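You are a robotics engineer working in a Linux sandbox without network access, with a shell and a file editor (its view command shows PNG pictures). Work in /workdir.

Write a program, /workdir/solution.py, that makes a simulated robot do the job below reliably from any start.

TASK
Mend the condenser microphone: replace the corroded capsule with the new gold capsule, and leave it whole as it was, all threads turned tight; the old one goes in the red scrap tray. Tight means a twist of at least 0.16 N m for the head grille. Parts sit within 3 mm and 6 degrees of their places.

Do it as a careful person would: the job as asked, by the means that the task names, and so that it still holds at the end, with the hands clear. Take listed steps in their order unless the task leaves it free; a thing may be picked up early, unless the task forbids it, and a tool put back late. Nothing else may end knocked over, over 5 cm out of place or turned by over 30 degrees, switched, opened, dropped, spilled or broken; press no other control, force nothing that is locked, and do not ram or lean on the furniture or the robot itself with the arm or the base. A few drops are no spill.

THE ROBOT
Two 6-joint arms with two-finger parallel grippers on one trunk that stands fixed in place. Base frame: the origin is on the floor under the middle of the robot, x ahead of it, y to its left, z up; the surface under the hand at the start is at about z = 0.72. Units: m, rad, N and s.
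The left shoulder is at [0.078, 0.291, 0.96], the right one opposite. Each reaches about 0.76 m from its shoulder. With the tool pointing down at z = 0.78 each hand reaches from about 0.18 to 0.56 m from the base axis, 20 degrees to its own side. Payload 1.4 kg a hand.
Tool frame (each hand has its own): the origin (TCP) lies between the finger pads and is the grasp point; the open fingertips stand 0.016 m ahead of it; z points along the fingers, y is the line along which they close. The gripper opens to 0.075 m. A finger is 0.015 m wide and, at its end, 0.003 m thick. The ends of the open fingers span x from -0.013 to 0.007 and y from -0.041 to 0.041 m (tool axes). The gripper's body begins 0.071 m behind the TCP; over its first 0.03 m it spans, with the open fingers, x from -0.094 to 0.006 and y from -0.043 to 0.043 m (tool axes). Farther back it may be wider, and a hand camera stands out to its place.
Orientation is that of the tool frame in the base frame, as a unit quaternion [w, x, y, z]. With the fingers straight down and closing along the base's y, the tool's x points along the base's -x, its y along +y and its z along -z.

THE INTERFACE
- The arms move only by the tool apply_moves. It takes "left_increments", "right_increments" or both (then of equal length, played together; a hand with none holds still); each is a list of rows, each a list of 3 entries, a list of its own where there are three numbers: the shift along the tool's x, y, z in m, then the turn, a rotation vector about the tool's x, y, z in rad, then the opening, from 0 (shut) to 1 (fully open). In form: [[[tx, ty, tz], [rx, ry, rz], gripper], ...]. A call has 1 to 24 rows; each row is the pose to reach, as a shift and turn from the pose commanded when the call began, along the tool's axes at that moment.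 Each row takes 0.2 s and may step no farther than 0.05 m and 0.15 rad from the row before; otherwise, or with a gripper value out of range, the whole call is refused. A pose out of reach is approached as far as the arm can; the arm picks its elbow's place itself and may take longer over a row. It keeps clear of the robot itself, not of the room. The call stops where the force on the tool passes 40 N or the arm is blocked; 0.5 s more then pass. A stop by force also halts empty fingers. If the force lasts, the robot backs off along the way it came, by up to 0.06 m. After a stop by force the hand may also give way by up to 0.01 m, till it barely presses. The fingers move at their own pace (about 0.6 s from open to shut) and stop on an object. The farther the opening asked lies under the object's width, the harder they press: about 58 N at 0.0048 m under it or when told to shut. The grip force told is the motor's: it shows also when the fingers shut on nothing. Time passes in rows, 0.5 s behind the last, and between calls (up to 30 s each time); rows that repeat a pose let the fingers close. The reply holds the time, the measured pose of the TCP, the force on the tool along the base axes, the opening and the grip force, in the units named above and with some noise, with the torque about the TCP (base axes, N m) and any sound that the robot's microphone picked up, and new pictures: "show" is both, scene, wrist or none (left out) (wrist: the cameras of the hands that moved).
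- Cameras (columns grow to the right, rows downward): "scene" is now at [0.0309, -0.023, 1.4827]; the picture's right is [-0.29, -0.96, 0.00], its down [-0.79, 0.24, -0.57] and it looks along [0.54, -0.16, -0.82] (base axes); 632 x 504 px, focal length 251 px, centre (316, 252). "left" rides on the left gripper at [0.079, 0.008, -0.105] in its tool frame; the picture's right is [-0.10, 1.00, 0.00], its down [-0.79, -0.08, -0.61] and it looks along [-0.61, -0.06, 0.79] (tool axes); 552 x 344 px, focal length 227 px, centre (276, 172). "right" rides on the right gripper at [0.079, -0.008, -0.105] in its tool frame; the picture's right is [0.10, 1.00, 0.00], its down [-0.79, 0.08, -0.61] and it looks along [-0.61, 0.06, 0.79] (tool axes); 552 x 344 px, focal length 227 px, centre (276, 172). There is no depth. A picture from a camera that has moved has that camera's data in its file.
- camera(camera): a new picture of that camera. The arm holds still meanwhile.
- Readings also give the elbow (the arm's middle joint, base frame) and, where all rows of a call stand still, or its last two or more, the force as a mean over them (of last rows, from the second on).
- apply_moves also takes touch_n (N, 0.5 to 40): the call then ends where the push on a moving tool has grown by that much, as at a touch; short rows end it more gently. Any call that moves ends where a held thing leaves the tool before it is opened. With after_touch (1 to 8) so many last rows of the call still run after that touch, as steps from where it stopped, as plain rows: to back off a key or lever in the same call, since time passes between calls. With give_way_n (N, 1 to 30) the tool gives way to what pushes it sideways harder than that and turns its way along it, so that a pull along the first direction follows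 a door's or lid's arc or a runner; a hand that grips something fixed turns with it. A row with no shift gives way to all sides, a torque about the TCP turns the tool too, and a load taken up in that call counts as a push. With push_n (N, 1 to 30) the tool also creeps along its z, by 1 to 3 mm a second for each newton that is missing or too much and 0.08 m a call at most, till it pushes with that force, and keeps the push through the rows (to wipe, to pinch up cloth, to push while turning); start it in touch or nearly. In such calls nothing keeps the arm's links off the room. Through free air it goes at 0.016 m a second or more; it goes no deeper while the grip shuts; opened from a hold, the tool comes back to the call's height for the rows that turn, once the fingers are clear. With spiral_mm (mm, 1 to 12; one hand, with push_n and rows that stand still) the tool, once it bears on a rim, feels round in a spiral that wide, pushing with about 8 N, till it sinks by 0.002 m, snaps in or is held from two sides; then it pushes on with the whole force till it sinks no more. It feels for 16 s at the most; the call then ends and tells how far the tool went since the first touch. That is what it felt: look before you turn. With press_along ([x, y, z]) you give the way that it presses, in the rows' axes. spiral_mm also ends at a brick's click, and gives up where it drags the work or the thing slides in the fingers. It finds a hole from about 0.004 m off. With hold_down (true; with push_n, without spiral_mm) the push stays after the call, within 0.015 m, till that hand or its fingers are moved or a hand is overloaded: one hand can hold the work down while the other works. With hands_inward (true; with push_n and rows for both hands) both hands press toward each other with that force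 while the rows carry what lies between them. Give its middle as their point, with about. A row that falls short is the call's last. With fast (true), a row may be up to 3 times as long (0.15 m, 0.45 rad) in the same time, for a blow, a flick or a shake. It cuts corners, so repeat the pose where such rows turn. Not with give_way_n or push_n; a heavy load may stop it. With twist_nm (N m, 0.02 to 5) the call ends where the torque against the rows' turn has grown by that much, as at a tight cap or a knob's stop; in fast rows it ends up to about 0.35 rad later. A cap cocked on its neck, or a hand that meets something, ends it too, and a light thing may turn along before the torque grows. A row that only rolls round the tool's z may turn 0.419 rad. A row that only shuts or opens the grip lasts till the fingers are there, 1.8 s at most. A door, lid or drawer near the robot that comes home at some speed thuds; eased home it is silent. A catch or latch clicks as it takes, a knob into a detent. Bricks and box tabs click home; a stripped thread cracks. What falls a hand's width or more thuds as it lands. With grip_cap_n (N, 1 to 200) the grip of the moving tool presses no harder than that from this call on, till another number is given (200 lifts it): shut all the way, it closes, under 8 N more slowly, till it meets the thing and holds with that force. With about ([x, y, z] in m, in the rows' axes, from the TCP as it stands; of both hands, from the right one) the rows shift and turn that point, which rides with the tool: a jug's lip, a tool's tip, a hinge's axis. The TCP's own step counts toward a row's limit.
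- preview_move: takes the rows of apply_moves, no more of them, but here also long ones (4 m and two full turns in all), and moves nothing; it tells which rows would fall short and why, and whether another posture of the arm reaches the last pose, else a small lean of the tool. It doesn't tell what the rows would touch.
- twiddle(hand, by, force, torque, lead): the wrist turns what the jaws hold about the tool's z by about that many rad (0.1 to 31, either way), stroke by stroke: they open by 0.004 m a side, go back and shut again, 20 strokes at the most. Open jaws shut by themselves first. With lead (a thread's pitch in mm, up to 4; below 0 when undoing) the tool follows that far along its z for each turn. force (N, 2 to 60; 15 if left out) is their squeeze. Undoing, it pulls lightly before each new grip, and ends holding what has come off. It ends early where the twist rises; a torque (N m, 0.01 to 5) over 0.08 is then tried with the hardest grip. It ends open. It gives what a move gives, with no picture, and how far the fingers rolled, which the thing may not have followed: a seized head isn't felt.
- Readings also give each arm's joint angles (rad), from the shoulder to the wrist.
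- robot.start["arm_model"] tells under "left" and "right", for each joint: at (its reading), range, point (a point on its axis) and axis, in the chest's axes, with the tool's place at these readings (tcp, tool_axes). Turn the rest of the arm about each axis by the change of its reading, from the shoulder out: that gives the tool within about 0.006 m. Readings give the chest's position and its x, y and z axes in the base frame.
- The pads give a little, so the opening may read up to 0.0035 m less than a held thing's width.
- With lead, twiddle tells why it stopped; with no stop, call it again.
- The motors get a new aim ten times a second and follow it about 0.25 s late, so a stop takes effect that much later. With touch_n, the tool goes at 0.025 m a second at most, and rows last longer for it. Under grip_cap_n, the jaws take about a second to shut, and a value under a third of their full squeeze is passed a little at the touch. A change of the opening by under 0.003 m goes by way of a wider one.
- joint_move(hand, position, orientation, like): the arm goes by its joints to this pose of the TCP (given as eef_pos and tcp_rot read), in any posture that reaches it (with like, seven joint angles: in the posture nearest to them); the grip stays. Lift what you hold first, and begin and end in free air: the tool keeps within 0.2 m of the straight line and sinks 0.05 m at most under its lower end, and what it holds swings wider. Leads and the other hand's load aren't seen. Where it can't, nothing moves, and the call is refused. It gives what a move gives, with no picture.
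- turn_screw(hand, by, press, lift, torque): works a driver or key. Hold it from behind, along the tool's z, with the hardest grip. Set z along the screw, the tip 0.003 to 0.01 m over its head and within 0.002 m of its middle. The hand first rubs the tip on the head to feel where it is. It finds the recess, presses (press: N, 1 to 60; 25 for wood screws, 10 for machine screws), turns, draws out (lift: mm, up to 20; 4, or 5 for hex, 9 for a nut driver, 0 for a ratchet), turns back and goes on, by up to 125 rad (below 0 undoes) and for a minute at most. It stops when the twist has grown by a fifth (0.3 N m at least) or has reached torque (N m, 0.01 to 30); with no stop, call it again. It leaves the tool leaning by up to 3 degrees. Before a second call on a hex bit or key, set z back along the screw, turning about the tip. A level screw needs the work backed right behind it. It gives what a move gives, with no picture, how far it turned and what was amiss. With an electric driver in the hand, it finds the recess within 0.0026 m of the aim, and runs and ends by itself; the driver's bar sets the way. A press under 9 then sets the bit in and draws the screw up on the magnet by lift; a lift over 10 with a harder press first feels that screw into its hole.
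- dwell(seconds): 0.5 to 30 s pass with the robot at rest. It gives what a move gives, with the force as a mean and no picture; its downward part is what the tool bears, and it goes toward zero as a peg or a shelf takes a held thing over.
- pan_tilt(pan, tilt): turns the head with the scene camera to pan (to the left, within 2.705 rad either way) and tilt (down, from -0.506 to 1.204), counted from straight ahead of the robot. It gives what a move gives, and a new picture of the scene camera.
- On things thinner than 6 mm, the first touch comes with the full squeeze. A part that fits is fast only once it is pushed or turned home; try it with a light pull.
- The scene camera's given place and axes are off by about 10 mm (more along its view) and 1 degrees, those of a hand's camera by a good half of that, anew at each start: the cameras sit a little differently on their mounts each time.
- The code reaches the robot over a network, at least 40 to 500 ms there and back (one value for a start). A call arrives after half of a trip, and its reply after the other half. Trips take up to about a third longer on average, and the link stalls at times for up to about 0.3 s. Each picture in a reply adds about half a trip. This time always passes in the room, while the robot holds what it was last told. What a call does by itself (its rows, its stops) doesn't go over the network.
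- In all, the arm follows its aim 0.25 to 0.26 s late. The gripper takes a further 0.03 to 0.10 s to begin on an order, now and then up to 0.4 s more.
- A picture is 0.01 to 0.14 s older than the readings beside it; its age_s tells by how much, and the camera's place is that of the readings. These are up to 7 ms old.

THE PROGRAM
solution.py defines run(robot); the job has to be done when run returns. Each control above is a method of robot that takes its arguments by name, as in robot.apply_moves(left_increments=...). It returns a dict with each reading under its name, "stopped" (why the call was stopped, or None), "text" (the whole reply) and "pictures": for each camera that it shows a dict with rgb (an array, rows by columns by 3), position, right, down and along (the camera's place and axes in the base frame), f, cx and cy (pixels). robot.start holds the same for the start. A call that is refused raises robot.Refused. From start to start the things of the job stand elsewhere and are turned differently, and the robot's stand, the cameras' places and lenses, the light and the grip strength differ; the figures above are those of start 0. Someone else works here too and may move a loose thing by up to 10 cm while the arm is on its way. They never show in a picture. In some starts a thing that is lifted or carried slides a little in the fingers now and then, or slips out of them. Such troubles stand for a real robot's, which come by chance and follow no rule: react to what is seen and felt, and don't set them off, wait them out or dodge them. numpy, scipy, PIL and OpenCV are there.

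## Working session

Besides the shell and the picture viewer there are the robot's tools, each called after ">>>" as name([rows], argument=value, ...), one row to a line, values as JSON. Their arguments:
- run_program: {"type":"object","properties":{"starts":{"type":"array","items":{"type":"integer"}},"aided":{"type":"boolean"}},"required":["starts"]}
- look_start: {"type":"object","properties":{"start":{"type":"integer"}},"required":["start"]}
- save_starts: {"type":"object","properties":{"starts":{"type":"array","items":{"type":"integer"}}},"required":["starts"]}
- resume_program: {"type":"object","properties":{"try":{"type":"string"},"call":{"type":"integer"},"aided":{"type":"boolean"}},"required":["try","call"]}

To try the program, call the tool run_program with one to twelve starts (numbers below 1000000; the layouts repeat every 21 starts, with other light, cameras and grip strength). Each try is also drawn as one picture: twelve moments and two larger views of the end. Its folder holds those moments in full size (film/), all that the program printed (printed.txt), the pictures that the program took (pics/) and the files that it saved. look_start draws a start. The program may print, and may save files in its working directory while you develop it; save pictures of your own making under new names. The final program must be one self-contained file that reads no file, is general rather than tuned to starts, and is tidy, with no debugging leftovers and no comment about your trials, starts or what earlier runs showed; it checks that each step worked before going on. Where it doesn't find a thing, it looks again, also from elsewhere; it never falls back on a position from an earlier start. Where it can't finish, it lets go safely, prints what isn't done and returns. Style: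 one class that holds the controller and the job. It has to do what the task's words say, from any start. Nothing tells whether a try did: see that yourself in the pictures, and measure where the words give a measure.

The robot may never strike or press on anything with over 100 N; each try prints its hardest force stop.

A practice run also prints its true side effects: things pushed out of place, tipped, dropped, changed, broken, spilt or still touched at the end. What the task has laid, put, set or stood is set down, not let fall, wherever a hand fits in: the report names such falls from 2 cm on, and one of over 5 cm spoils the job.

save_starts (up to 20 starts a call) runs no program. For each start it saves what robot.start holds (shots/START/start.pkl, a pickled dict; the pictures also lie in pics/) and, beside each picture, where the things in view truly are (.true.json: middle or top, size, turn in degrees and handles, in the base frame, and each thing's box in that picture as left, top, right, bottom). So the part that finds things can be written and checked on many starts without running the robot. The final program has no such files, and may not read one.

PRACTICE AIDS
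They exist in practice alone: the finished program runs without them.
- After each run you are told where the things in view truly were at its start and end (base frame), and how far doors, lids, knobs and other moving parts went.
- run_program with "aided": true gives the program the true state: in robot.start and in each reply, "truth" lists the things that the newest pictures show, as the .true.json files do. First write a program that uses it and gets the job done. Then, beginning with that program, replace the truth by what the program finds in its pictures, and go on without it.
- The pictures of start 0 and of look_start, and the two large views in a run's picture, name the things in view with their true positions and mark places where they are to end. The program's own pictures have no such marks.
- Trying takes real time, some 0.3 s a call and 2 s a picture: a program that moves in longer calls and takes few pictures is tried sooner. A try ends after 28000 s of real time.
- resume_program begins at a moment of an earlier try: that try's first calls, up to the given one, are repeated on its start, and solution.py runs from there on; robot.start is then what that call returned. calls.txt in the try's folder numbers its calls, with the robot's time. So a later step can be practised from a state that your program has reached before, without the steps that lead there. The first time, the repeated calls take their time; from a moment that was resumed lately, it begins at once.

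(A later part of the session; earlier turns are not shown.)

```bash
cd /workdir && cat sol/00_head.py sol/10_kin.py sol/20_motion.py
```

```text
"""Mend the condenser microphone: swap its corroded capsule for the gold one."""
from types import SimpleNamespace as Record

import cv2
import numpy as np
from scipy import ndimage
from scipy.optimize import least_squares
from scipy.spatial import cKDTree
from scipy.spatial.transform import Rotation

UP = np.array([0.0, 0.0, 1.0])
TABLE = 0.72
FULL_OPEN = 0.075
JOINTS = [0, 1, 3, 4, 5, 6]
# How far friction lets each joint rest from its command (rad).
FRICTION = np.array([0.008, 0.025, 0.024, 0.027, 0.019, 0.017])
STIFFNESS = np.array([75.0, 75.0, 75.0, 10.0, 10.0, 5.0])
SHOULDER, ROLL = np.eye(6)[1], np.eye(6)[5]
# Signs with which the joints' dithers largely cancel at the tool.
DITHER = np.array([1, 1, -1, 1, 1, 1])
FINGERTIP = np.array([0.003, 0.0395, 0.016])
# Tool poses (x, y, z, yaw, lean) of the left hand for its calibration; mirrored for the right.
SURVEY = [(0.27, 0.22, 0.97, -0.2, 0.15), (0.30, 0.05, 0.99, -0.3, 0.5), (0.36, 0.03, 0.97, 0.6, 0.3),
          (0.46, 0.08, 0.99, 0.1, 0.65), (0.47, 0.16, 0.97, -0.6, 0.4), (0.36, 0.20, 1.05, -0.9, 0.7),
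          (0.35, 0.14, 0.98, 0.1, 0.75), (0.32, 0.28, 1.05, 0.5, 0.7), (0.43, 0.30, 0.97, 0.4, 0.3),
          (0.48, 0.36, 0.99, -0.3, 0.7), (0.42, 0.42, 0.97, -0.9, 0.35), (0.30, 0.42, 0.98, -0.7, 0.6),
          (0.25, 0.45, 0.98, 0.0, 0.2)]
LOOKOUTS = [(0, 2, 10), (1, 12, 11), (4, 8, 6)]
# The wrist rolls about a line this far beside the TCP, so the grille is turned there.
ROLL_AXIS = np.array([-0.044, 0.0, -0.009])

# Outline of one finger, y counted from its pad, and of the gripper's body (tool axes).
FINGER = np.array([(0.005, 0, 0.016), (0.005, 0.003, 0.016), (-0.003, 0, 0.016), (0.006, 0.017, -0.045),
                   (0.006, 0.028, -0.066), (-0.02, 0, -0.003), (-0.094, 0, -0.07)])
PALM = np.array([(x, y, z) for x in (-0.094, 0.008) for y in (-0.046, 0.046) for z in (-0.11, -0.063)])

# Brightness, yellowness and glitter of the surfaces, the table's being (1, 0, 0).
TONES = dict(table=(1.0, 0, 0), black=(0.33, 0, 0), green=(0.36, 0, 0), mesh=(0.4, 0, 0), steel=(0.85, 0, 0),
             band=(0.7, 0, 0), dome=(0.9, 0, 1), white=(1.05, 0, 0), gold=(0.75, 0.7, 0), hole=(0.45, 0.1, 0))
# Things are made of frustums: surface, radius at each end, and the ends (a number is a height on the axis).
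BODY = [("black", 0.0458, 0.0458, 0.0023, 0.0138), ("black", 0.0302, 0.0302, 0.0138, 0.0407),
        ("steel", 0.026, 0.026, 0.0407, 0.098), ("black", 0.0262, 0.0262, 0.0824, 0.086),
        ("gold", 0.0227, 0.0227, 0.098, 0.1037), ("gold", 0.0227, 0.0222, 0.1037, 0.1049),
        ("white", 0.0113, 0.0113, 0.1049, 0.113), ("hole", 0.0064, 0.0064, 0.113, 0.1131)]
# Corners of the knob on the microphone's side, with x toward its front.
KNOB = np.array([(x, y, z) for x in (-0.008, 0.008) for y in (0.046, 0.058) for z in (0.027, 0.043)])
GRILLE = [("band", 0.0265, 0.0265, -0.0333, -0.0196), ("mesh", 0.0265, 0.0263, -0.0196, 0.0215),
          ("band", 0.0263, 0.0258, 0.0215, 0.0307), ("dome", 0.0258, 0.0258, 0.0307, 0.0308)]
STEM = [("gold", 0.0055, 0.0055, -0.0315, -0.0241), ("black", 0.0097, 0.0097, -0.0241, -0.021),
        ("black", 0.0097, 0.005, -0.021, -0.015)]
DISC = (0.01685, 0.01685, (0, -0.0041, 0), (0, 0.0041, 0))
# Heights over the table of the middles of the screwed-down grille and of the seated capsule's disc.
GRILLE_SEAT, CAPSULE_SEAT = 0.1313, 0.1378
WHOLE = BODY[:4] + [(name, first, last, low + GRILLE_SEAT, high + GRILLE_SEAT) for name, first, last, low, high in GRILLE]
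# Ways to rest on the table: height of the thing's origin, its tilt, and how many headings look different.
CAPSULE_RESTS = [(0.0317, (0, 0, 0), 8), (0.0063, (1.70, 0, 0), 16), (0.01685, (0, 1.21, 0), 16)]
GRILLE_RESTS = [(0.0333, (0, 0, 0), 1), (0.0265, (np.pi / 2, 0, 0), 16), (0.0333, (np.pi, 0, 0), 1)]
# The height of the grille's foot where it meets the boss, and where it sits on the start of the thread.
BOSS_TOP, THREAD_START = 0.105, 0.1033
SOCKET_TOP, THREAD_TURN = 0.113, 6 * np.pi
# The twist (N m) that counts as tight, with a margin over what is asked.
TIGHT = 0.2
TRAY = np.array([0.13, 0.11, 0.025])

# The share of a thing's edges that a picture must show for the thing to count as seen.
FAIR_FIT = 0.47
CELL = 0.004
GRID = np.stack(np.meshgrid(np.arange(0.16, 0.8, CELL), np.arange(-0.56, 0.68, CELL), [0.0], indexing="ij"), -1)[:, :, 0]


def unit(v):
    v = np.asarray(v, float)
    return v / np.maximum(np.linalg.norm(v, axis=-1, keepdims=True), 1e-12)


def wrap(angle, period=2 * np.pi):
    return (angle + period / 2) % period - period / 2


def ramp(value, zero, one):
    return np.clip((value - zero) / (one - zero), 0, 1)


def lattice(*axes):
    return np.stack(np.meshgrid(*axes, indexing="ij"), -1).reshape(-1, len(axes))


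def cross(a, b):
    return np.stack([a[..., 1] * b[..., 2] - a[..., 2] * b[..., 1],
                     a[..., 2] * b[..., 0] - a[..., 0] * b[..., 2],
                     a[..., 0] * b[..., 1] - a[..., 1] * b[..., 0]], -1)


def turn(rotvec):
    return cv2.Rodrigues(np.array(rotvec, float))[0]


def rotvec_of(matrix):
    return Rotation.from_matrix(matrix).as_rotvec()


def heading(angle):
    return np.array([np.cos(angle), np.sin(angle), 0.0])


def bearing(v):
    return np.arctan2(v[1], v[0])


def wires(corners, count=5):
    """Points along all lines between the corners."""
    return np.vstack([np.linspace(a, b, count) for i, a in enumerate(corners) for b in corners[:i]])


def tool_axes(yaw, lean=0.0, roll=0.0):
    """Fingers down, leaning by lean toward the heading yaw; the camera trails on the other side."""
    return turn([0, 0, yaw]) @ turn([0, -lean, 0]) @ np.diag([-1.0, 1.0, -1.0]) @ turn([0, 0, roll])


FINGER_WIRES, PALM_WIRES = wires(FINGER), wires(PALM, 4)


class MicrophoneMender:
    """Controller for the two soft arms, and the repair job done with them."""

    class Trouble(Exception):
        """The job cannot go on."""

    class Setback(Trouble):
        """A step went wrong; what is known has been updated, and it may be tried again."""

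    def __init__(self, robot):
        self.robot = robot
        self.state = robot.start
        self.arms = {side: self.make_arm(side) for side in ("left", "right")}
        self.left = self.arms["left"]
        self.mic = self.make_thing("microphone", WHOLE, "dark", [(0.0, (0, 0, 0), 1)], heart=0.012)
        self.grille = self.make_thing("grille", GRILLE, "dark", GRILLE_RESTS, on="thread", width=0.05, squeeze=30,
                                      opening=0.075, seat=THREAD_START + 0.0333, play=(0.01, 0.015, 0.01))
        self.old, self.gold = (
            self.make_thing(name, STEM + [(colour,) + DISC], stain, CAPSULE_RESTS, on=on, width=0.0325, squeeze=200,
                            opening=0.054, seat=CAPSULE_SEAT, play=(0.06, 0.1, 0.06))
            for name, colour, stain, on in (("corroded capsule", "green", "dark", "mic"), ("gold capsule", "gold", "gold", "lost")))
        self.things = [self.mic, self.grille, self.old, self.gold]
        self.tray = Record(p=None, R=None)
        self.level = TABLE
        self.table = np.ones(GRID.shape[:2], bool)
        self.clutter = np.zeros((0, 3))
        self.facing = None
        self.wound, self.jammed = THREAD_TURN, False
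        self.heard = ""
        self.doubt = 0
        self.random = np.random.default_rng(0)

    # ------------------------------------------------------------------ kinematics

    def make_arm(self, side):
        start = self.robot.start
        model = start["arm_model"][side]
        chest, axes = np.array(start["chest position"]), np.array(start["chest axes"]).T
        arm = Record(
            side=side,
            at=np.array(model["at"])[JOINTS],
            limits=np.array(model["range"])[JOINTS],
            points=np.array(model["point"])[JOINTS] @ axes.T + chest,
            axes=unit(np.array(model["axis"])[JOINTS] @ axes.T),
            tcp=axes @ model["tcp"] + chest,
            tcp_axes=Rotation.from_matrix(axes @ np.array(model["tool_axes"]).T).as_matrix(),
            offsets=np.zeros(6),
            shift=np.zeros(3),
            droop=np.array([0, -0.005, -0.006, 0, 0, 0]),
            calibrated=False,
            load=None,
            grip=min(1.0, start[side + "_width"] / FULL_OPEN))
        picture = start["pictures"][side]
        p, R = self.read_pose(arm, start)
        arm.camera_at = R.T @ (picture["position"] - p)
        arm.camera_axes = Rotation.from_matrix(R.T @ self.picture_axes(picture)).as_matrix()
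        arm.command = self.joints(arm, start)
        return arm

    @staticmethod
    def picture_axes(picture):
        return np.array([picture["right"], picture["down"], picture["along"]]).T

    @staticmethod
    def read_pose(arm, reply):
        w, x, y, z = reply[arm.side + "_tcp_rot"]
        return np.array(reply[arm.side + "_eef_pos"]), Rotation.from_quat([x, y, z, w]).as_matrix()

    @staticmethod
    def chain(arm, q):
        """Tool pose, Jacobian and joint places for the given joint angles."""
        R, t = np.eye(3), np.zeros(3)
        places, axes = np.empty((6, 3)), np.empty((6, 3))
        for i in range(6):
            places[i], axes[i] = R @ arm.points[i] + t, R @ arm.axes[i]
            R = R @ turn(arm.axes[i] * (q[i] - arm.at[i]))
            t = places[i] - R @ arm.points[i]
        p = R @ arm.tcp + t
        return p, R @ arm.tcp_axes, np.vstack([cross(axes, p - places).T, axes.T]), places

    def joints(self, arm, reply=None):
        """Joint readings, sharpened with the finer reading of the tool pose."""
        reply = reply or self.state
        q = np.array(reply[arm.side + "_joint angles"])[JOINTS]
        p, R, J, _ = self.chain(arm, q)
        p_read, R_read = self.read_pose(arm, reply)
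        weight = np.repeat([5.0, 0.75], 3)
        Jw = J * weight[:, None]
        gap = weight * np.r_[p_read - p, rotvec_of(R_read @ R.T)]
        return q + np.linalg.solve(Jw.T @ Jw + np.eye(6), Jw.T @ gap)

    def pose(self, arm, q=None):
        """Where the tool truly is at these joint readings (by default the present ones)."""
        p, R = self.chain(arm, (self.joints(arm) if q is None else q) + arm.offsets)[:2]
        return p + arm.shift, R

    def solve(self, arm, p, R, seed=None, margin=0.04):
        """Joint readings that truly put the tool at this pose, or None."""
        if seed is None:
            swing = bearing(p - arm.points[0]) - bearing(arm.tcp - arm.points[0])
            seed = [arm.at[0] + swing * arm.axes[0, 2], 1.0, 1.5, 0.4, 1.57, 0.0]
        q = np.array(seed, float)
        weight = np.repeat([1.0, 0.2], 3)
        for _ in range(40):
            p_now, R_now, J, _ = self.chain(arm, q + arm.offsets)
            gap = weight * np.r_[p - arm.shift - p_now, cv2.Rodrigues(R @ R_now.T)[0].ravel()]
            if np.abs(gap).max() < 2e-5:
                return q
            Jw = J * weight[:, None]
            step = np.linalg.solve(Jw.T @ Jw + 1e-5 * np.eye(6), Jw.T @ gap)
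            moved = np.clip(q + step * min(1.0, 0.5 / np.abs(step).max()),
                            arm.limits[:, 0] + margin, arm.limits[:, 1] - margin)
            if np.abs(moved - q).max() < 1e-5:
                break
            q = moved
        return None

    # ------------------------------------------------------------------ motion

    def call(self, name, **arguments):
        reply = getattr(self.robot, name)(**arguments)
        if "left_eef_pos" in reply:
            self.state = reply
        self.heard += str(reply.get("heard", ""))
        return reply

    def play(self, arm, path, grip=None, show=None, **options):
        """Command these joint angles row by row. grip is one opening, or one for each row."""
        grips = np.broadcast_to(arm.grip if grip is None else grip, len(path))
        path = np.clip(path, arm.limits[:, 0] + 0.003, arm.limits[:, 1] - 0.003)
        longest = np.array([0.045, 0.14]) * (3 if options.get("fast") else 1)
        steps, about = [], np.array(options.get("about", np.zeros(3)))
        for before, q, opening in zip(np.vstack([arm.command, path]), path, grips):
            speed = self.chain(arm, (before + q) / 2)[2] @ (q - before)
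            count = 1 + int(np.max(np.linalg.norm(speed.reshape(2, 3), axis=1) / longest))
            steps += [(part, float(opening)) for part in np.linspace(before, q, count + 1)[1:]]
        while steps:
            p0, R0 = self.chain(arm, arm.command)[:2]
            rows = []
            for q, opening in steps[:24]:
                p, R = self.chain(arm, q)[:2]
                rows.append([(R0.T @ (p + R @ about - p0) - about).tolist(), rotvec_of(R0.T @ R).tolist(), opening])
            steps = steps[24:]
            if show and not steps:
                options["show"] = show
            reply = self.call("apply_moves", **{arm.side + "_increments": rows}, **options)
            arm.command, arm.grip = q, opening
            halted = reply["stopped"] or any("out of reach" in key for key in reply)
            if halted:
                arm.command = self.joints(arm)
            if arm.load and reply[arm.side + "_width"] < 0.004:
                thing, arm.load = arm.load, None
                thing.p, thing.on = None, "lost"
                raise self.Setback(f"the {thing.name} slipped out of the fingers")
            if halted and "twist_nm" in options:
                break
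            if halted:
                raise self.Setback(f"the {arm.side} arm was stopped: {reply['stopped']}")
        return reply

    def sweep(self, arm, corners, step=0.035):
        """Rows along a joint path from the present command, eased at both ends."""
        corners = np.vstack([arm.command, corners])
        lengths = [0.0]
        for a, b in zip(corners, corners[1:]):
            speeds = [self.chain(arm, a + (b - a) * t)[2] @ (b - a) for t in (0.0, 0.5, 1.0)]
            lengths.append(1e-6 + max(max(np.linalg.norm(v[:3]) / step, np.linalg.norm(v[3:]) / (3.5 * step)) for v in speeds))
        along = np.cumsum(lengths)
        pace = np.ones(int(along[-1]) + 3)
        pace[[0, -1]] = 0.5
        marks = np.cumsum(pace) / pace.sum() * along[-1]
        return np.array([np.interp(marks, along, column) for column in corners.T]).T

    def travel(self, arm, corners, step=0.035, hold=2, **options):
        path = self.sweep(arm, corners, step)
        return self.play(arm, np.vstack([path] + [path[-1]] * hold), **options)

    def shake_in(self, arm, q, chosen=1):
        """Come to rest at a command with a fading dither, which takes the chosen joints' friction out."""
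        sizes = np.linspace(1.5, 0.7, 20) * np.tile([1, 1, -1, -1], 5)
        self.play(arm, [q + FRICTION * DITHER * chosen * size for size in sizes] + [q, q], fast=True)

    def settle(self, arm, q, tolerance=0.001, tries=3):
        """Bring the joint readings to q."""
        for _ in range(tries):
            self.shake_in(arm, q + arm.droop)
            miss = q - self.joints(arm)
            arm.droop = np.clip(arm.droop + 0.6 * miss, -0.05, 0.05)
            gap = self.chain(arm, q)[2] @ miss
            if np.linalg.norm(gap[:3] * [1, 1, 0.4]) < tolerance and np.linalg.norm(gap[3:]) < 8 * tolerance:
                break

    def glide(self, arm, path, hold=2, **options):
        """Follow joint readings closely, each joint led by its own friction."""
        path = np.vstack([self.joints(arm), path])
        lead = 0.9 * FRICTION * np.tanh(np.diff(path, axis=0) / 0.002)
        rows = path[1:] + arm.droop + lead
        return self.play(arm, np.vstack([rows] + [rows[-1]] * hold + [path[-1] + arm.droop]), **options)

    def set_grip(self, arm, width, force=None, **options):
        if force:
            options["grip_cap_n"] = force
        return self.play(arm, [arm.command] * (4 if width == 0 else 2), np.clip(width / FULL_OPEN, 0, 1), **options)

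    def way_out(self, arm, q, rise, pivot=np.zeros(3), spacing=0.01, upward=False):
        """Joint readings that lift a load, or draw the empty hand back; it leans about the pivot to spare its reach."""
        p, R = self.pose(arm, q)
        way = UP if upward or arm.load else -R[:, 2]
        pivot = self.foot(arm) if arm.load else pivot
        lean = np.r_[0, 0, 0, unit(cross(p - arm.points[0], UP))]
        low, high = np.minimum(arm.limits[:, 0] + 0.04, q), np.maximum(arm.limits[:, 1] - 0.04, q)
        low[2], path = min(0.8, q[2]), [q]
        for height in np.linspace(0, rise, 2 + int(rise / spacing))[1:]:
            for _ in range(3):
                p_now, R_now, J, _ = self.chain(arm, q + arm.offsets)
                J[:3] += cross(J[3:].T, R_now @ pivot).T
                gap = np.r_[p + way * height + (R - R_now) @ pivot - arm.shift - p_now, rotvec_of(R @ R_now.T)]
                step, tip = np.linalg.solve(J.T @ J + 1e-7 * np.eye(6), J.T @ np.c_[gap, lean]).T
                needs = (np.clip(q + step, low, high) - q - step) / (tip + 1e-9)
                q = np.clip(q + step + tip * np.clip(needs[2:4].max(), 0, 0.5), low, high)
            path.append(q)

    @staticmethod
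    def foot(arm):
        """The middle of the load's lower end, in the tool's axes."""
        return arm.hold.p + arm.hold.R[:, 2] * arm.load.shape.skin[:, 2].min()

    def lever(self, arm, q):
        """How far the tool sinks for each radian of the shoulder."""
        return -self.chain(arm, q)[2][2, 1]

    def lower(self, arm, depth):
        """Sink by the shoulder alone, so that the other joints stay where friction holds them."""
        q = self.joints(arm)
        start, end = (arm.command + SHOULDER * (q[1] + arm.droop[1] + lead - arm.command[1])
                      for lead in (0.7 * FRICTION[1], FRICTION[1] + depth / self.lever(arm, q)))
        self.play(arm, np.vstack([np.linspace(start, end, 2 + int(depth / 0.003)), end]))

    def press(self, arm, force):
        """Push straight down with about this force on what the tool rests on."""
        q = self.joints(arm)
        give = -force * self.chain(arm, q)[2][2] / STIFFNESS
        end = q + arm.droop + give + SHOULDER * FRICTION
        self.play(arm, np.vstack([np.linspace(arm.command, end, 6)[1:], end]))

    def wiggle(self, arm):
        """Stir the tool round in a small spiral by the wrist."""
        centre, angles = arm.command, np.arange(20) * np.pi / 3
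        sizes = FRICTION[3:5] + np.linspace(0.003, 0.018, 20)[:, None]
        rows = np.tile(centre, (22, 1))
        rows[:20, 3:5] += sizes * np.c_[np.cos(angles), np.sin(angles)]
        self.play(arm, rows, fast=True)

    def relax(self, arm):
        self.play(arm, [self.joints(arm) + arm.droop] * 2)
```

```bash
cd /workdir && cat sol/30_calib.py sol/40_fit.py
```

```text
    # ------------------------------------------------------------------ self-calibration

    def view_of(self, camera, reply):
        """A picture with the best known place of its camera."""
        picture = reply["pictures"][camera]
        view = Record(camera=camera, rgb=np.asarray(picture["rgb"]), f=picture["f"],
                      centre=np.array([picture["cx"], picture["cy"]], float),
                      q=self.joints(self.arms[camera], reply), width=reply[camera + "_width"], load=[])
        self.place_view(view)
        return view

    def place_view(self, view):
        arm = self.arms[view.camera]
        view.tool_p, view.tool_R = self.pose(arm, view.q)
        view.p, view.R = view.tool_p + view.tool_R @ arm.camera_at, view.tool_R @ arm.camera_axes

    @staticmethod
    def project(view, points):
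        local = (points - view.p) @ view.R
        return view.centre + view.f * local[..., :2] / np.maximum(local[..., 2:], 1e-3)

    @staticmethod
    def local_rays(view, pixels):
        flat = (np.asarray(pixels, float) - view.centre) / view.f
        return unit(np.concatenate([flat, np.ones_like(flat[..., :1])], -1))

    def find_fingertips(self, arm, views):
        """The tips of the open fingers in the hand's pictures, and a mask of the gripper."""
        light = np.percentile([view.rgb.mean(2) for view in views], 80, axis=0).astype(np.float32)
        mounted = Record(p=arm.camera_at, R=arm.camera_axes, f=views[0].f, centre=views[0].centre)
        tips, levels = [], []
        for u, v in self.project(mounted, FINGERTIP * [[1, -1, 1], [1, 1, 1]]).astype(int):
            patch = cv2.resize(light[v - 35:v + 45, u - 45:u + 45], None, fx=4, fy=4, interpolation=cv2.INTER_LINEAR)
            levels.append((np.percentile(patch, 3) + np.percentile(patch, 70)) / 2)
            labels, _ = ndimage.label(patch < levels[-1])
            finger = np.bincount(labels[-1], minlength=2)[1:].argmax() + 1
            rows, columns = np.nonzero(labels == finger)
            if len(rows) == 0:
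                raise self.Trouble(f"the {arm.side} camera does not show its fingers")
            end = rows < rows.min() + 8
            tips.append([u - 45 + (columns[end].mean() + 0.5) / 4, v - 35 + rows.min() / 4])
        gripper = cv2.dilate((light < np.mean(levels)).astype(np.uint8), np.ones((9, 9), np.uint8))
        return np.array(tips), gripper

    def match_views(self, views, gripper):
        """Pairs of rays that meet the same spot of the room from two views."""
        sift = cv2.SIFT_create(1500, contrastThreshold=0.015)
        rays, marks = [], []
        for view in views:
            keys, mark = sift.detectAndCompute(cv2.cvtColor(view.rgb, cv2.COLOR_RGB2GRAY), 1 - gripper)
            mark = np.zeros((0, 128), np.float32) if mark is None else mark
            rays.append(self.local_rays(view, np.array([key.pt for key in keys]).reshape(-1, 2) + 0.25))
            marks.append(np.sqrt(mark / mark.sum(1, keepdims=True)))
        matches = []
        for a in range(len(views)):
            for b in range(a):
                if min(len(rays[a]), len(rays[b])) < 20:
                    continue
                likeness = marks[a] @ marks[b].T
                best = likeness.argmax(1)
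                second, first = np.sqrt(np.maximum(2 - 2 * np.partition(likeness, -2, 1)[:, -2:], 0)).T
                keep = (likeness.argmax(0)[best] == np.arange(len(best))) & (first < 0.75 * second)
                ra, rb = rays[a][keep], rays[b][best[keep]]
                normal = unit(cross(views[b].p - views[a].p, ra @ views[a].R.T))
                keep = np.abs((normal * (rb @ views[b].R.T)).sum(1)) < 0.15
                ra, rb = ra[keep], rb[keep]
                if len(ra) < 15:
                    continue
                _, agree = cv2.findEssentialMat(ra[:, :2] / ra[:, 2:], rb[:, :2] / rb[:, 2:], np.eye(3),
                                                cv2.RANSAC, 0.999, 1.0 / views[a].f)
                if agree is not None and agree.sum() >= 12:
                    keep = np.flatnonzero(agree)
                    keep = keep[::1 + len(keep) // 120]
                    matches.append((a, b, ra[keep], rb[keep]))
        return matches

    def fit_calibration(self, arm, views):
        """Joint offsets and camera mount that make the views agree; returns the agreeing share."""
        tips, gripper = self.find_fingertips(arm, views)
        matches = self.match_views(views, gripper)
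        if len(matches) < len(views):
            return 0.0
        f = views[0].f
        spread = np.r_[0.002, 0.012, 0.012, 0.04, 0.04, 0.04, [0.005] * 3, [0.008] * 3,
                       np.tile([0.0008, 0.0012, 0.0012, 0.002, 0.002, 0.002], len(views))]

        def mount(x):
            return arm.camera_at + x[6:9], turn(x[9:12]) @ arm.camera_axes

        def misses(x):
            at, axes = mount(x)
            cameras = []
            for view, slack in zip(views, x[12:].reshape(-1, 6)):
                p, R = self.chain(arm, view.q + x[:6] + slack)[:2]
                cameras.append((p + R @ at, R @ axes))
            out = []
            for a, b, ra, rb in matches:
                base = cameras[b][0] - cameras[a][0]
                ra, rb = ra @ cameras[a][1].T, rb @ cameras[b][1].T
                na, nb = cross(base, ra), cross(base, rb)
                out.append(f * (na * rb).sum(1) / np.sqrt((na ** 2).sum(1) + (nb ** 2).sum(1) + 1e-6))
            return np.concatenate(out)

        def residuals(z, scale):
            x = np.r_[z, np.zeros(len(spread) - len(z))] * spread
            at, axes = mount(x)
            mounted = Record(p=at, R=axes, f=f, centre=views[0].centre)
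            tip_miss = self.project(mounted, FINGERTIP * [[1, -1, 1], [1, 1, 1]]) - tips
            miss = misses(x) / scale
            return np.r_[np.sign(miss) * np.sqrt(np.log1p(miss ** 2)) * 0.6, tip_miss.ravel() / 0.3, z]

        z = np.zeros(12)
        for scale in (6.0, 1.5):
            z = least_squares(residuals, z, args=(scale,), max_nfev=15).x
        z = least_squares(residuals, np.r_[z, np.zeros(len(spread) - 12)], args=(0.4,), max_nfev=10).x
        x = z * spread
        agreeing = np.mean(np.abs(misses(x)) < 0.7)
        if agreeing > 0.75:
            arm.offsets, (arm.camera_at, arm.camera_axes) = x[:6], mount(x)
            arm.calibrated = True
            for view in views:
                self.place_view(view)
            arm.landmarks = np.vstack([self.triangulate(views[a], views[b], ra, rb) for a, b, ra, rb in matches])
        return agreeing

    @staticmethod
    def triangulate(first, second, first_rays, second_rays):
        """The spots where well separated pairs of rays meet."""
        a, b, base = first_rays @ first.R.T, second_rays @ second.R.T, second.p - first.p
        normal = cross(a, b)
        size = np.linalg.norm(normal, axis=1) + 1e-9
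        depth = (cross(base, b) * normal).sum(1) / size ** 2
        return (first.p + depth[:, None] * a)[(size > 0.15) & (depth > 0.05) & (np.abs(normal @ base) < 0.003 * size)]

    def table_colour(self, views):
        spots = lattice(np.arange(0.28, 0.56, 0.01), np.arange(-0.4, 0.45, 0.01), [TABLE])
        colours = np.vstack([self.sample(view.rgb, pixels)[(pixels[:, 1] < 0.85 * view.centre[1]) & np.all(
            (pixels > 2) & (pixels < 2 * view.centre - 2), axis=1)] for view in views for pixels in [self.project(view, spots)]])
        return np.maximum(np.median(colours, axis=0), 5)

    def survey_joints(self, arm, x, y, z, yaw, lean):
        sign = 1 if arm.side == "left" else -1
        return self.solve(arm, np.array([x, sign * y, z]), tool_axes(sign * yaw, lean))

    def calibrate(self, arm):
        """Look round from above the table and learn where the hand and its camera truly are."""
        views = []
        for rise in (0.0, 0.03):
            for x, y, z, yaw, lean in SURVEY:
                q = self.survey_joints(arm, x, y, z + rise, yaw, lean)
                if q is not None:
                    views.append(self.view_of(arm.side, self.travel(arm, q, hold=3, grip=1.0, show="wrist")))
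            if self.fit_calibration(arm, views) > 0.75:
                arm.white = self.table_colour(views)
                return [self.develop(view) for view in views]
        raise self.Trouble(f"the {arm.side} hand could not be calibrated")

    # ------------------------------------------------------------------ fitting shapes to pictures

    @staticmethod
    def make_shape(frustums):
        surfaces, first, last, *ends = zip(*frustums)
        start, end = (np.array([UP * spot if np.isscalar(spot) else spot for spot in spots]) for spots in ends)
        length, axes = np.linalg.norm(end - start, axis=1), unit(end - start)
        skin = []
        for a, b, axis, near, far in zip(start, end, axes, first, last):
            across = unit(cross(axis, np.array([1.0, 0, 0])))
            for share in np.linspace(0, 1, 2 + int(np.linalg.norm(b - a) / 0.012)):
                radius = near + (far - near) * share
                skin += [a + (b - a) * share + turn(axis * angle) @ across * radius
                         for angle in np.linspace(0, 2 * np.pi, 8 if radius < 0.012 else 20, endpoint=False)]
        return Record(start=start, axis=axes, length=length, radius=np.array(first), skin=np.array(skin),
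                      round=np.all(axes[:, 2] > 0.99),
                      slope=(np.array(last) - first) / length, tone=np.array([TONES[name] for name in surfaces]))

    def make_thing(self, name, frustums, stain, rests, heart=0.0, on="lost", **handling):
        """heart is the height over its origin at which the thing shows its stain best."""
        return Record(name=name, shape=self.make_shape(frustums), stain=stain, rests=rests, heart=heart,
                      p=None, R=np.eye(3), on=on, home=False, **handling)

    def develop(self, view):
        """Add to a view its colours relative to the table's, their gradients, and where the hand hides it."""
        height, width = view.rgb.shape[:2]

        def distance_from(*solids):
            mask = np.ones((height, width), np.uint8)
            for corners in solids:
                pixels = self.project(view, view.tool_p + corners @ view.tool_R.T) - 0.5
                cv2.fillConvexPoly(mask, cv2.convexHull(np.round(pixels).astype(np.int32)), 0)
            return cv2.distanceTransform(mask, cv2.DIST_L2, 3) - cv2.distanceTransform(1 - mask, cv2.DIST_L2, 3)

        finger = FINGER + [0, view.width / 2, 0]
        view.off_palm = distance_from(PALM)
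        view.off_hand = distance_from(PALM, finger, finger * [1, -1, 1])
        view.colour = cv2.GaussianBlur((view.rgb / self.arms[view.camera].white).astype(np.float32), (0, 0), 0.6)
        tones = view.colour @ np.float32([[1 / 3, 1], [1 / 3, 0], [1 / 3, -1]])
        view.slopes = np.dstack([cv2.Scharr(tones, -1, 1, 0, scale=1 / 32), cv2.Scharr(tones, -1, 0, 1, scale=1 / 32)])
        view.soft_slopes = 1.5 * cv2.GaussianBlur(view.slopes, (0, 0), 1.3)
        return view

    @staticmethod
    def sample(image, pixels):
        """The image's values at these places; 0 outside it."""
        flat = np.clip(pixels.reshape(-1, 2) - 0.5, -9, 9999).astype(np.float32)
        grid = np.pad(flat, ((0, 1024 - len(flat) % 1024), (0, 0))).reshape(-1, 1024, 2)
        values = cv2.remap(image, grid, None, cv2.INTER_LINEAR).reshape(-1, *image.shape[2:])
        return values[:len(flat)].reshape(pixels.shape[:-1] + image.shape[2:])

    @staticmethod
    def cast(things, eye, rays):
        """Distance and tone of the first surface that each ray meets (inf and the table's if none)."""
        depths, tones = [np.full((len(rays), 1), 9.0)], [[TONES["table"]]]
        for thing in things:
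            shape = thing.shape
            origin, way = (eye - thing.p) @ thing.R - shape.start, rays @ thing.R
            level, climb = (origin * shape.axis).sum(1), way @ shape.axis.T + 1e-9
            radius, flare = shape.radius + shape.slope * level, shape.slope * climb
            a = 1 - climb ** 2 - flare ** 2 + 1e-9
            b = way @ origin.T - level * climb - radius * flare
            c = (origin ** 2).sum(1) - level ** 2 - radius ** 2
            t = np.array([(-b - np.sqrt(np.maximum(b * b - a * c, 0))) / a, -level / climb, (shape.length - level) / climb])
            inside = (t > 0) & (np.abs(level + t * climb - shape.length / 2) < shape.length / 2 + 1e-6)
            depths.append(np.where(inside & ((a * t + 2 * b) * t + c < 1e-9), t, np.inf).min(0))
            tones.append(shape.tone)
        depths = np.hstack(depths)
        return depths.min(1), np.vstack(tones)[depths.argmin(1)]

    def outline(self, view, thing, others, spacing=2.0):
        """The visible edges of a thing: points in its own frame, their normals and the contrast across them."""
        shape, eye = thing.shape, (view.p - thing.p) @ thing.R
        points, tangents = [], []
        for start, axis, length, radius, slope in zip(shape.start, shape.axis, shape.length, shape.radius, shape.slope):
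            level = (eye - start) @ axis
            toward = eye - start - level * axis + 1e-7
            u, v = unit(toward), unit(cross(axis, toward))
            pitch = spacing * np.linalg.norm(eye - start) / view.f
            for s in (0, length):
                count = 6 + int(2 * np.pi * (radius + slope * s) / pitch)
                angle = np.arange(count)[:, None] * 2 * np.pi / count
                points.append(start + s * axis + (radius + slope * s) * (np.cos(angle) * u + np.sin(angle) * v))
                tangents.append(np.cos(angle) * v - np.sin(angle) * u)
            cosine = (radius + slope * level) / np.linalg.norm(toward)
            for side in (-1, 1) if abs(cosine) < 1 else ():
                out = cosine * u + side * np.sqrt(1 - cosine ** 2) * v
                s = np.arange(pitch / 2, length, pitch)[:, None]
                points.append(start + s * axis + (radius + slope * s) * out)
                tangents.append(np.tile(axis + slope * out, (len(s), 1)))
        points, tangents = np.vstack(points), np.vstack(tangents)
        spots = thing.p + points @ thing.R.T
        pixels = self.project(view, spots)
        along = unit(self.project(view, spots + 1e-4 * tangents @ thing.R.T) - pixels)
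        normals = along[:, ::-1] * [1, -1]
        probes = np.vstack([pixels - 0.6 * normals, pixels, pixels + 0.6 * normals])
        depth, tone = self.cast([thing, *others, *view.load], view.p, self.local_rays(view, probes) @ view.R.T)
        depth, tone = depth.reshape(3, -1), tone.reshape(3, -1, 3)
        off_hand = self.sample(view.off_hand, pixels)
        in_tool = (spots - view.tool_p) @ view.tool_R
        before_finger = (off_hand < -3) & (np.abs(in_tool[:, 1]) < view.width / 2) & (in_tool[:, 2] < 0.04)
        tone[(depth > 8) & before_finger] = TONES["black"]
        contrast, either_way = (tone[2] - tone[0])[:, :2], tone[2, :, 2] != tone[0, :, 2]
        contrast[either_way] = 0.3, 0
        contrast[:, 0] *= np.where(np.abs(contrast[:, 1]) > 0.3, 0.3, 1)
        size = np.linalg.norm(contrast, axis=1)
        before_finger &= np.abs(contrast[:, 1]) > 0.3
        keep = ((depth[1] > np.linalg.norm(spots - view.p, axis=1) - 0.0015) & (size > 0.25)
                & ((off_hand > 2.5) | before_finger) & (self.sample(view.off_palm, pixels) > 2.5))
        probe = (normals[:, :, None] * unit(contrast)[:, None, :]).reshape(-1, 4)
        return Record(points=points[keep], normals=normals[keep], probe=probe[keep], either_way=either_way[keep],
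                      weight=np.minimum(size[keep] / 0.6, 1))

    def find_edges(self, view, edges, pixels, reach):
        """How far along its normal the picture's edge lies from each point, and how clear it is (0 to 1)."""
        offsets = np.arange(-reach - 0.5, reach + 0.6, 0.5)
        normals = edges.normals[:, None, None]
        grid = pixels[:, None, None] + offsets[:, None, None] * normals + np.arange(-2, 3)[:, None] * normals[..., ::-1] * [1, -1]
        slope = (self.sample(view.soft_slopes if reach > 3 else view.slopes, grid).mean(2) * edges.probe[:, None]).sum(2)
        slope = np.where(edges.either_way[:, None], np.abs(slope), slope)
        middle = slope[:, 1:-1]
        peaks = np.where((middle >= slope[:, :-2]) & (middle > slope[:, 2:]), middle, 0)
        best = (peaks * np.exp(-(offsets[1:-1] / reach) ** 2)).argmax(1)
        rows = np.arange(len(best))
        left, top, right = (slope[rows, best + k] for k in range(3))
        shift = np.clip((right - left) / np.maximum(2 * top - left - right, 1e-6) / 4, -0.25, 0.25)
        return offsets[best + 1] + shift, np.clip((peaks[rows, best] - 0.02) / 0.04, 0, 1)

    def fit(self, thing, views, slack, others=(), axes=np.eye(3)):
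        """A copy of the thing moved onto its edges in the views; slack is the doubt in its place and turn."""
        thing = Record(**vars(thing))
        p0, R0, frame = thing.p, thing.R, np.kron(np.eye(2), axes)
        for reach in (5, 3, 2, 2):
            found = []
            for view in views:
                edges = self.outline(view, thing, others)
                if len(edges.points):
                    pixels = self.project(view, thing.p + edges.points @ thing.R.T)
                    offset, clarity = self.find_edges(view, edges, pixels, reach)
                    found.append((view, edges, (pixels * edges.normals).sum(1) + offset, clarity))
            thing.support, thing.seen = 0.0, sum(edges.weight.sum() for _, edges, _, _ in found)
            for _ in range(4 if found else 0):
                normal = frame @ np.diag(np.power(slack, -2.0)) @ frame.T
                pull = normal @ np.r_[p0 - thing.p, rotvec_of(R0 @ thing.R.T)]
                thing.support = 0.0
                for view, edges, target, clarity in found:
                    arms = edges.points @ thing.R.T
                    local = (thing.p + arms - view.p) @ view.R
                    flat = (local[:, :2] / local[:, 2:] * edges.normals).sum(1)
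                    miss = target - edges.normals @ view.centre - view.f * flat
                    by_shift = view.f / local[:, 2:] * np.c_[edges.normals, -flat] @ view.R.T
                    J = np.c_[by_shift, cross(arms, by_shift)]
                    weight = edges.weight * clarity / (1 + (miss / (0.35 * reach)) ** 2) ** 2
                    normal, pull = normal + J.T @ (J * weight[:, None]), pull + J.T @ (weight * miss)
                    thing.support += (edges.weight * clarity)[np.abs(miss) < 1.2].sum() / (thing.seen + 5)
                step = np.linalg.solve(normal, pull)
                thing.p, thing.R = thing.p + step[:3], turn(step[3:]) @ thing.R
            if thing.shape.round:
                thing.R = turn(cross(R0[:, 2], thing.R[:, 2])) @ R0
        return thing

    def slide(self, thing, views, shifts, others=()):
        """The shift that lays the thing's edges best on the views', and a score for it."""
        scores, total = np.zeros(len(shifts)), 5.0
        for view in views:
            edges = self.outline(view, thing, others, spacing=3.0)
            pixels = self.project(view, (thing.p + edges.points @ thing.R.T) + shifts[:, None])
            slope = (self.sample(view.soft_slopes, pixels) * edges.probe).sum(2)
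            slope = np.where(edges.either_way, np.abs(slope), slope)
            scores += np.clip(slope / 0.1, -0.5, 1) * (self.sample(view.off_hand, pixels) > 2) @ edges.weight
            total += edges.weight.sum()
        return shifts[scores.argmax()], scores.max() / total
```

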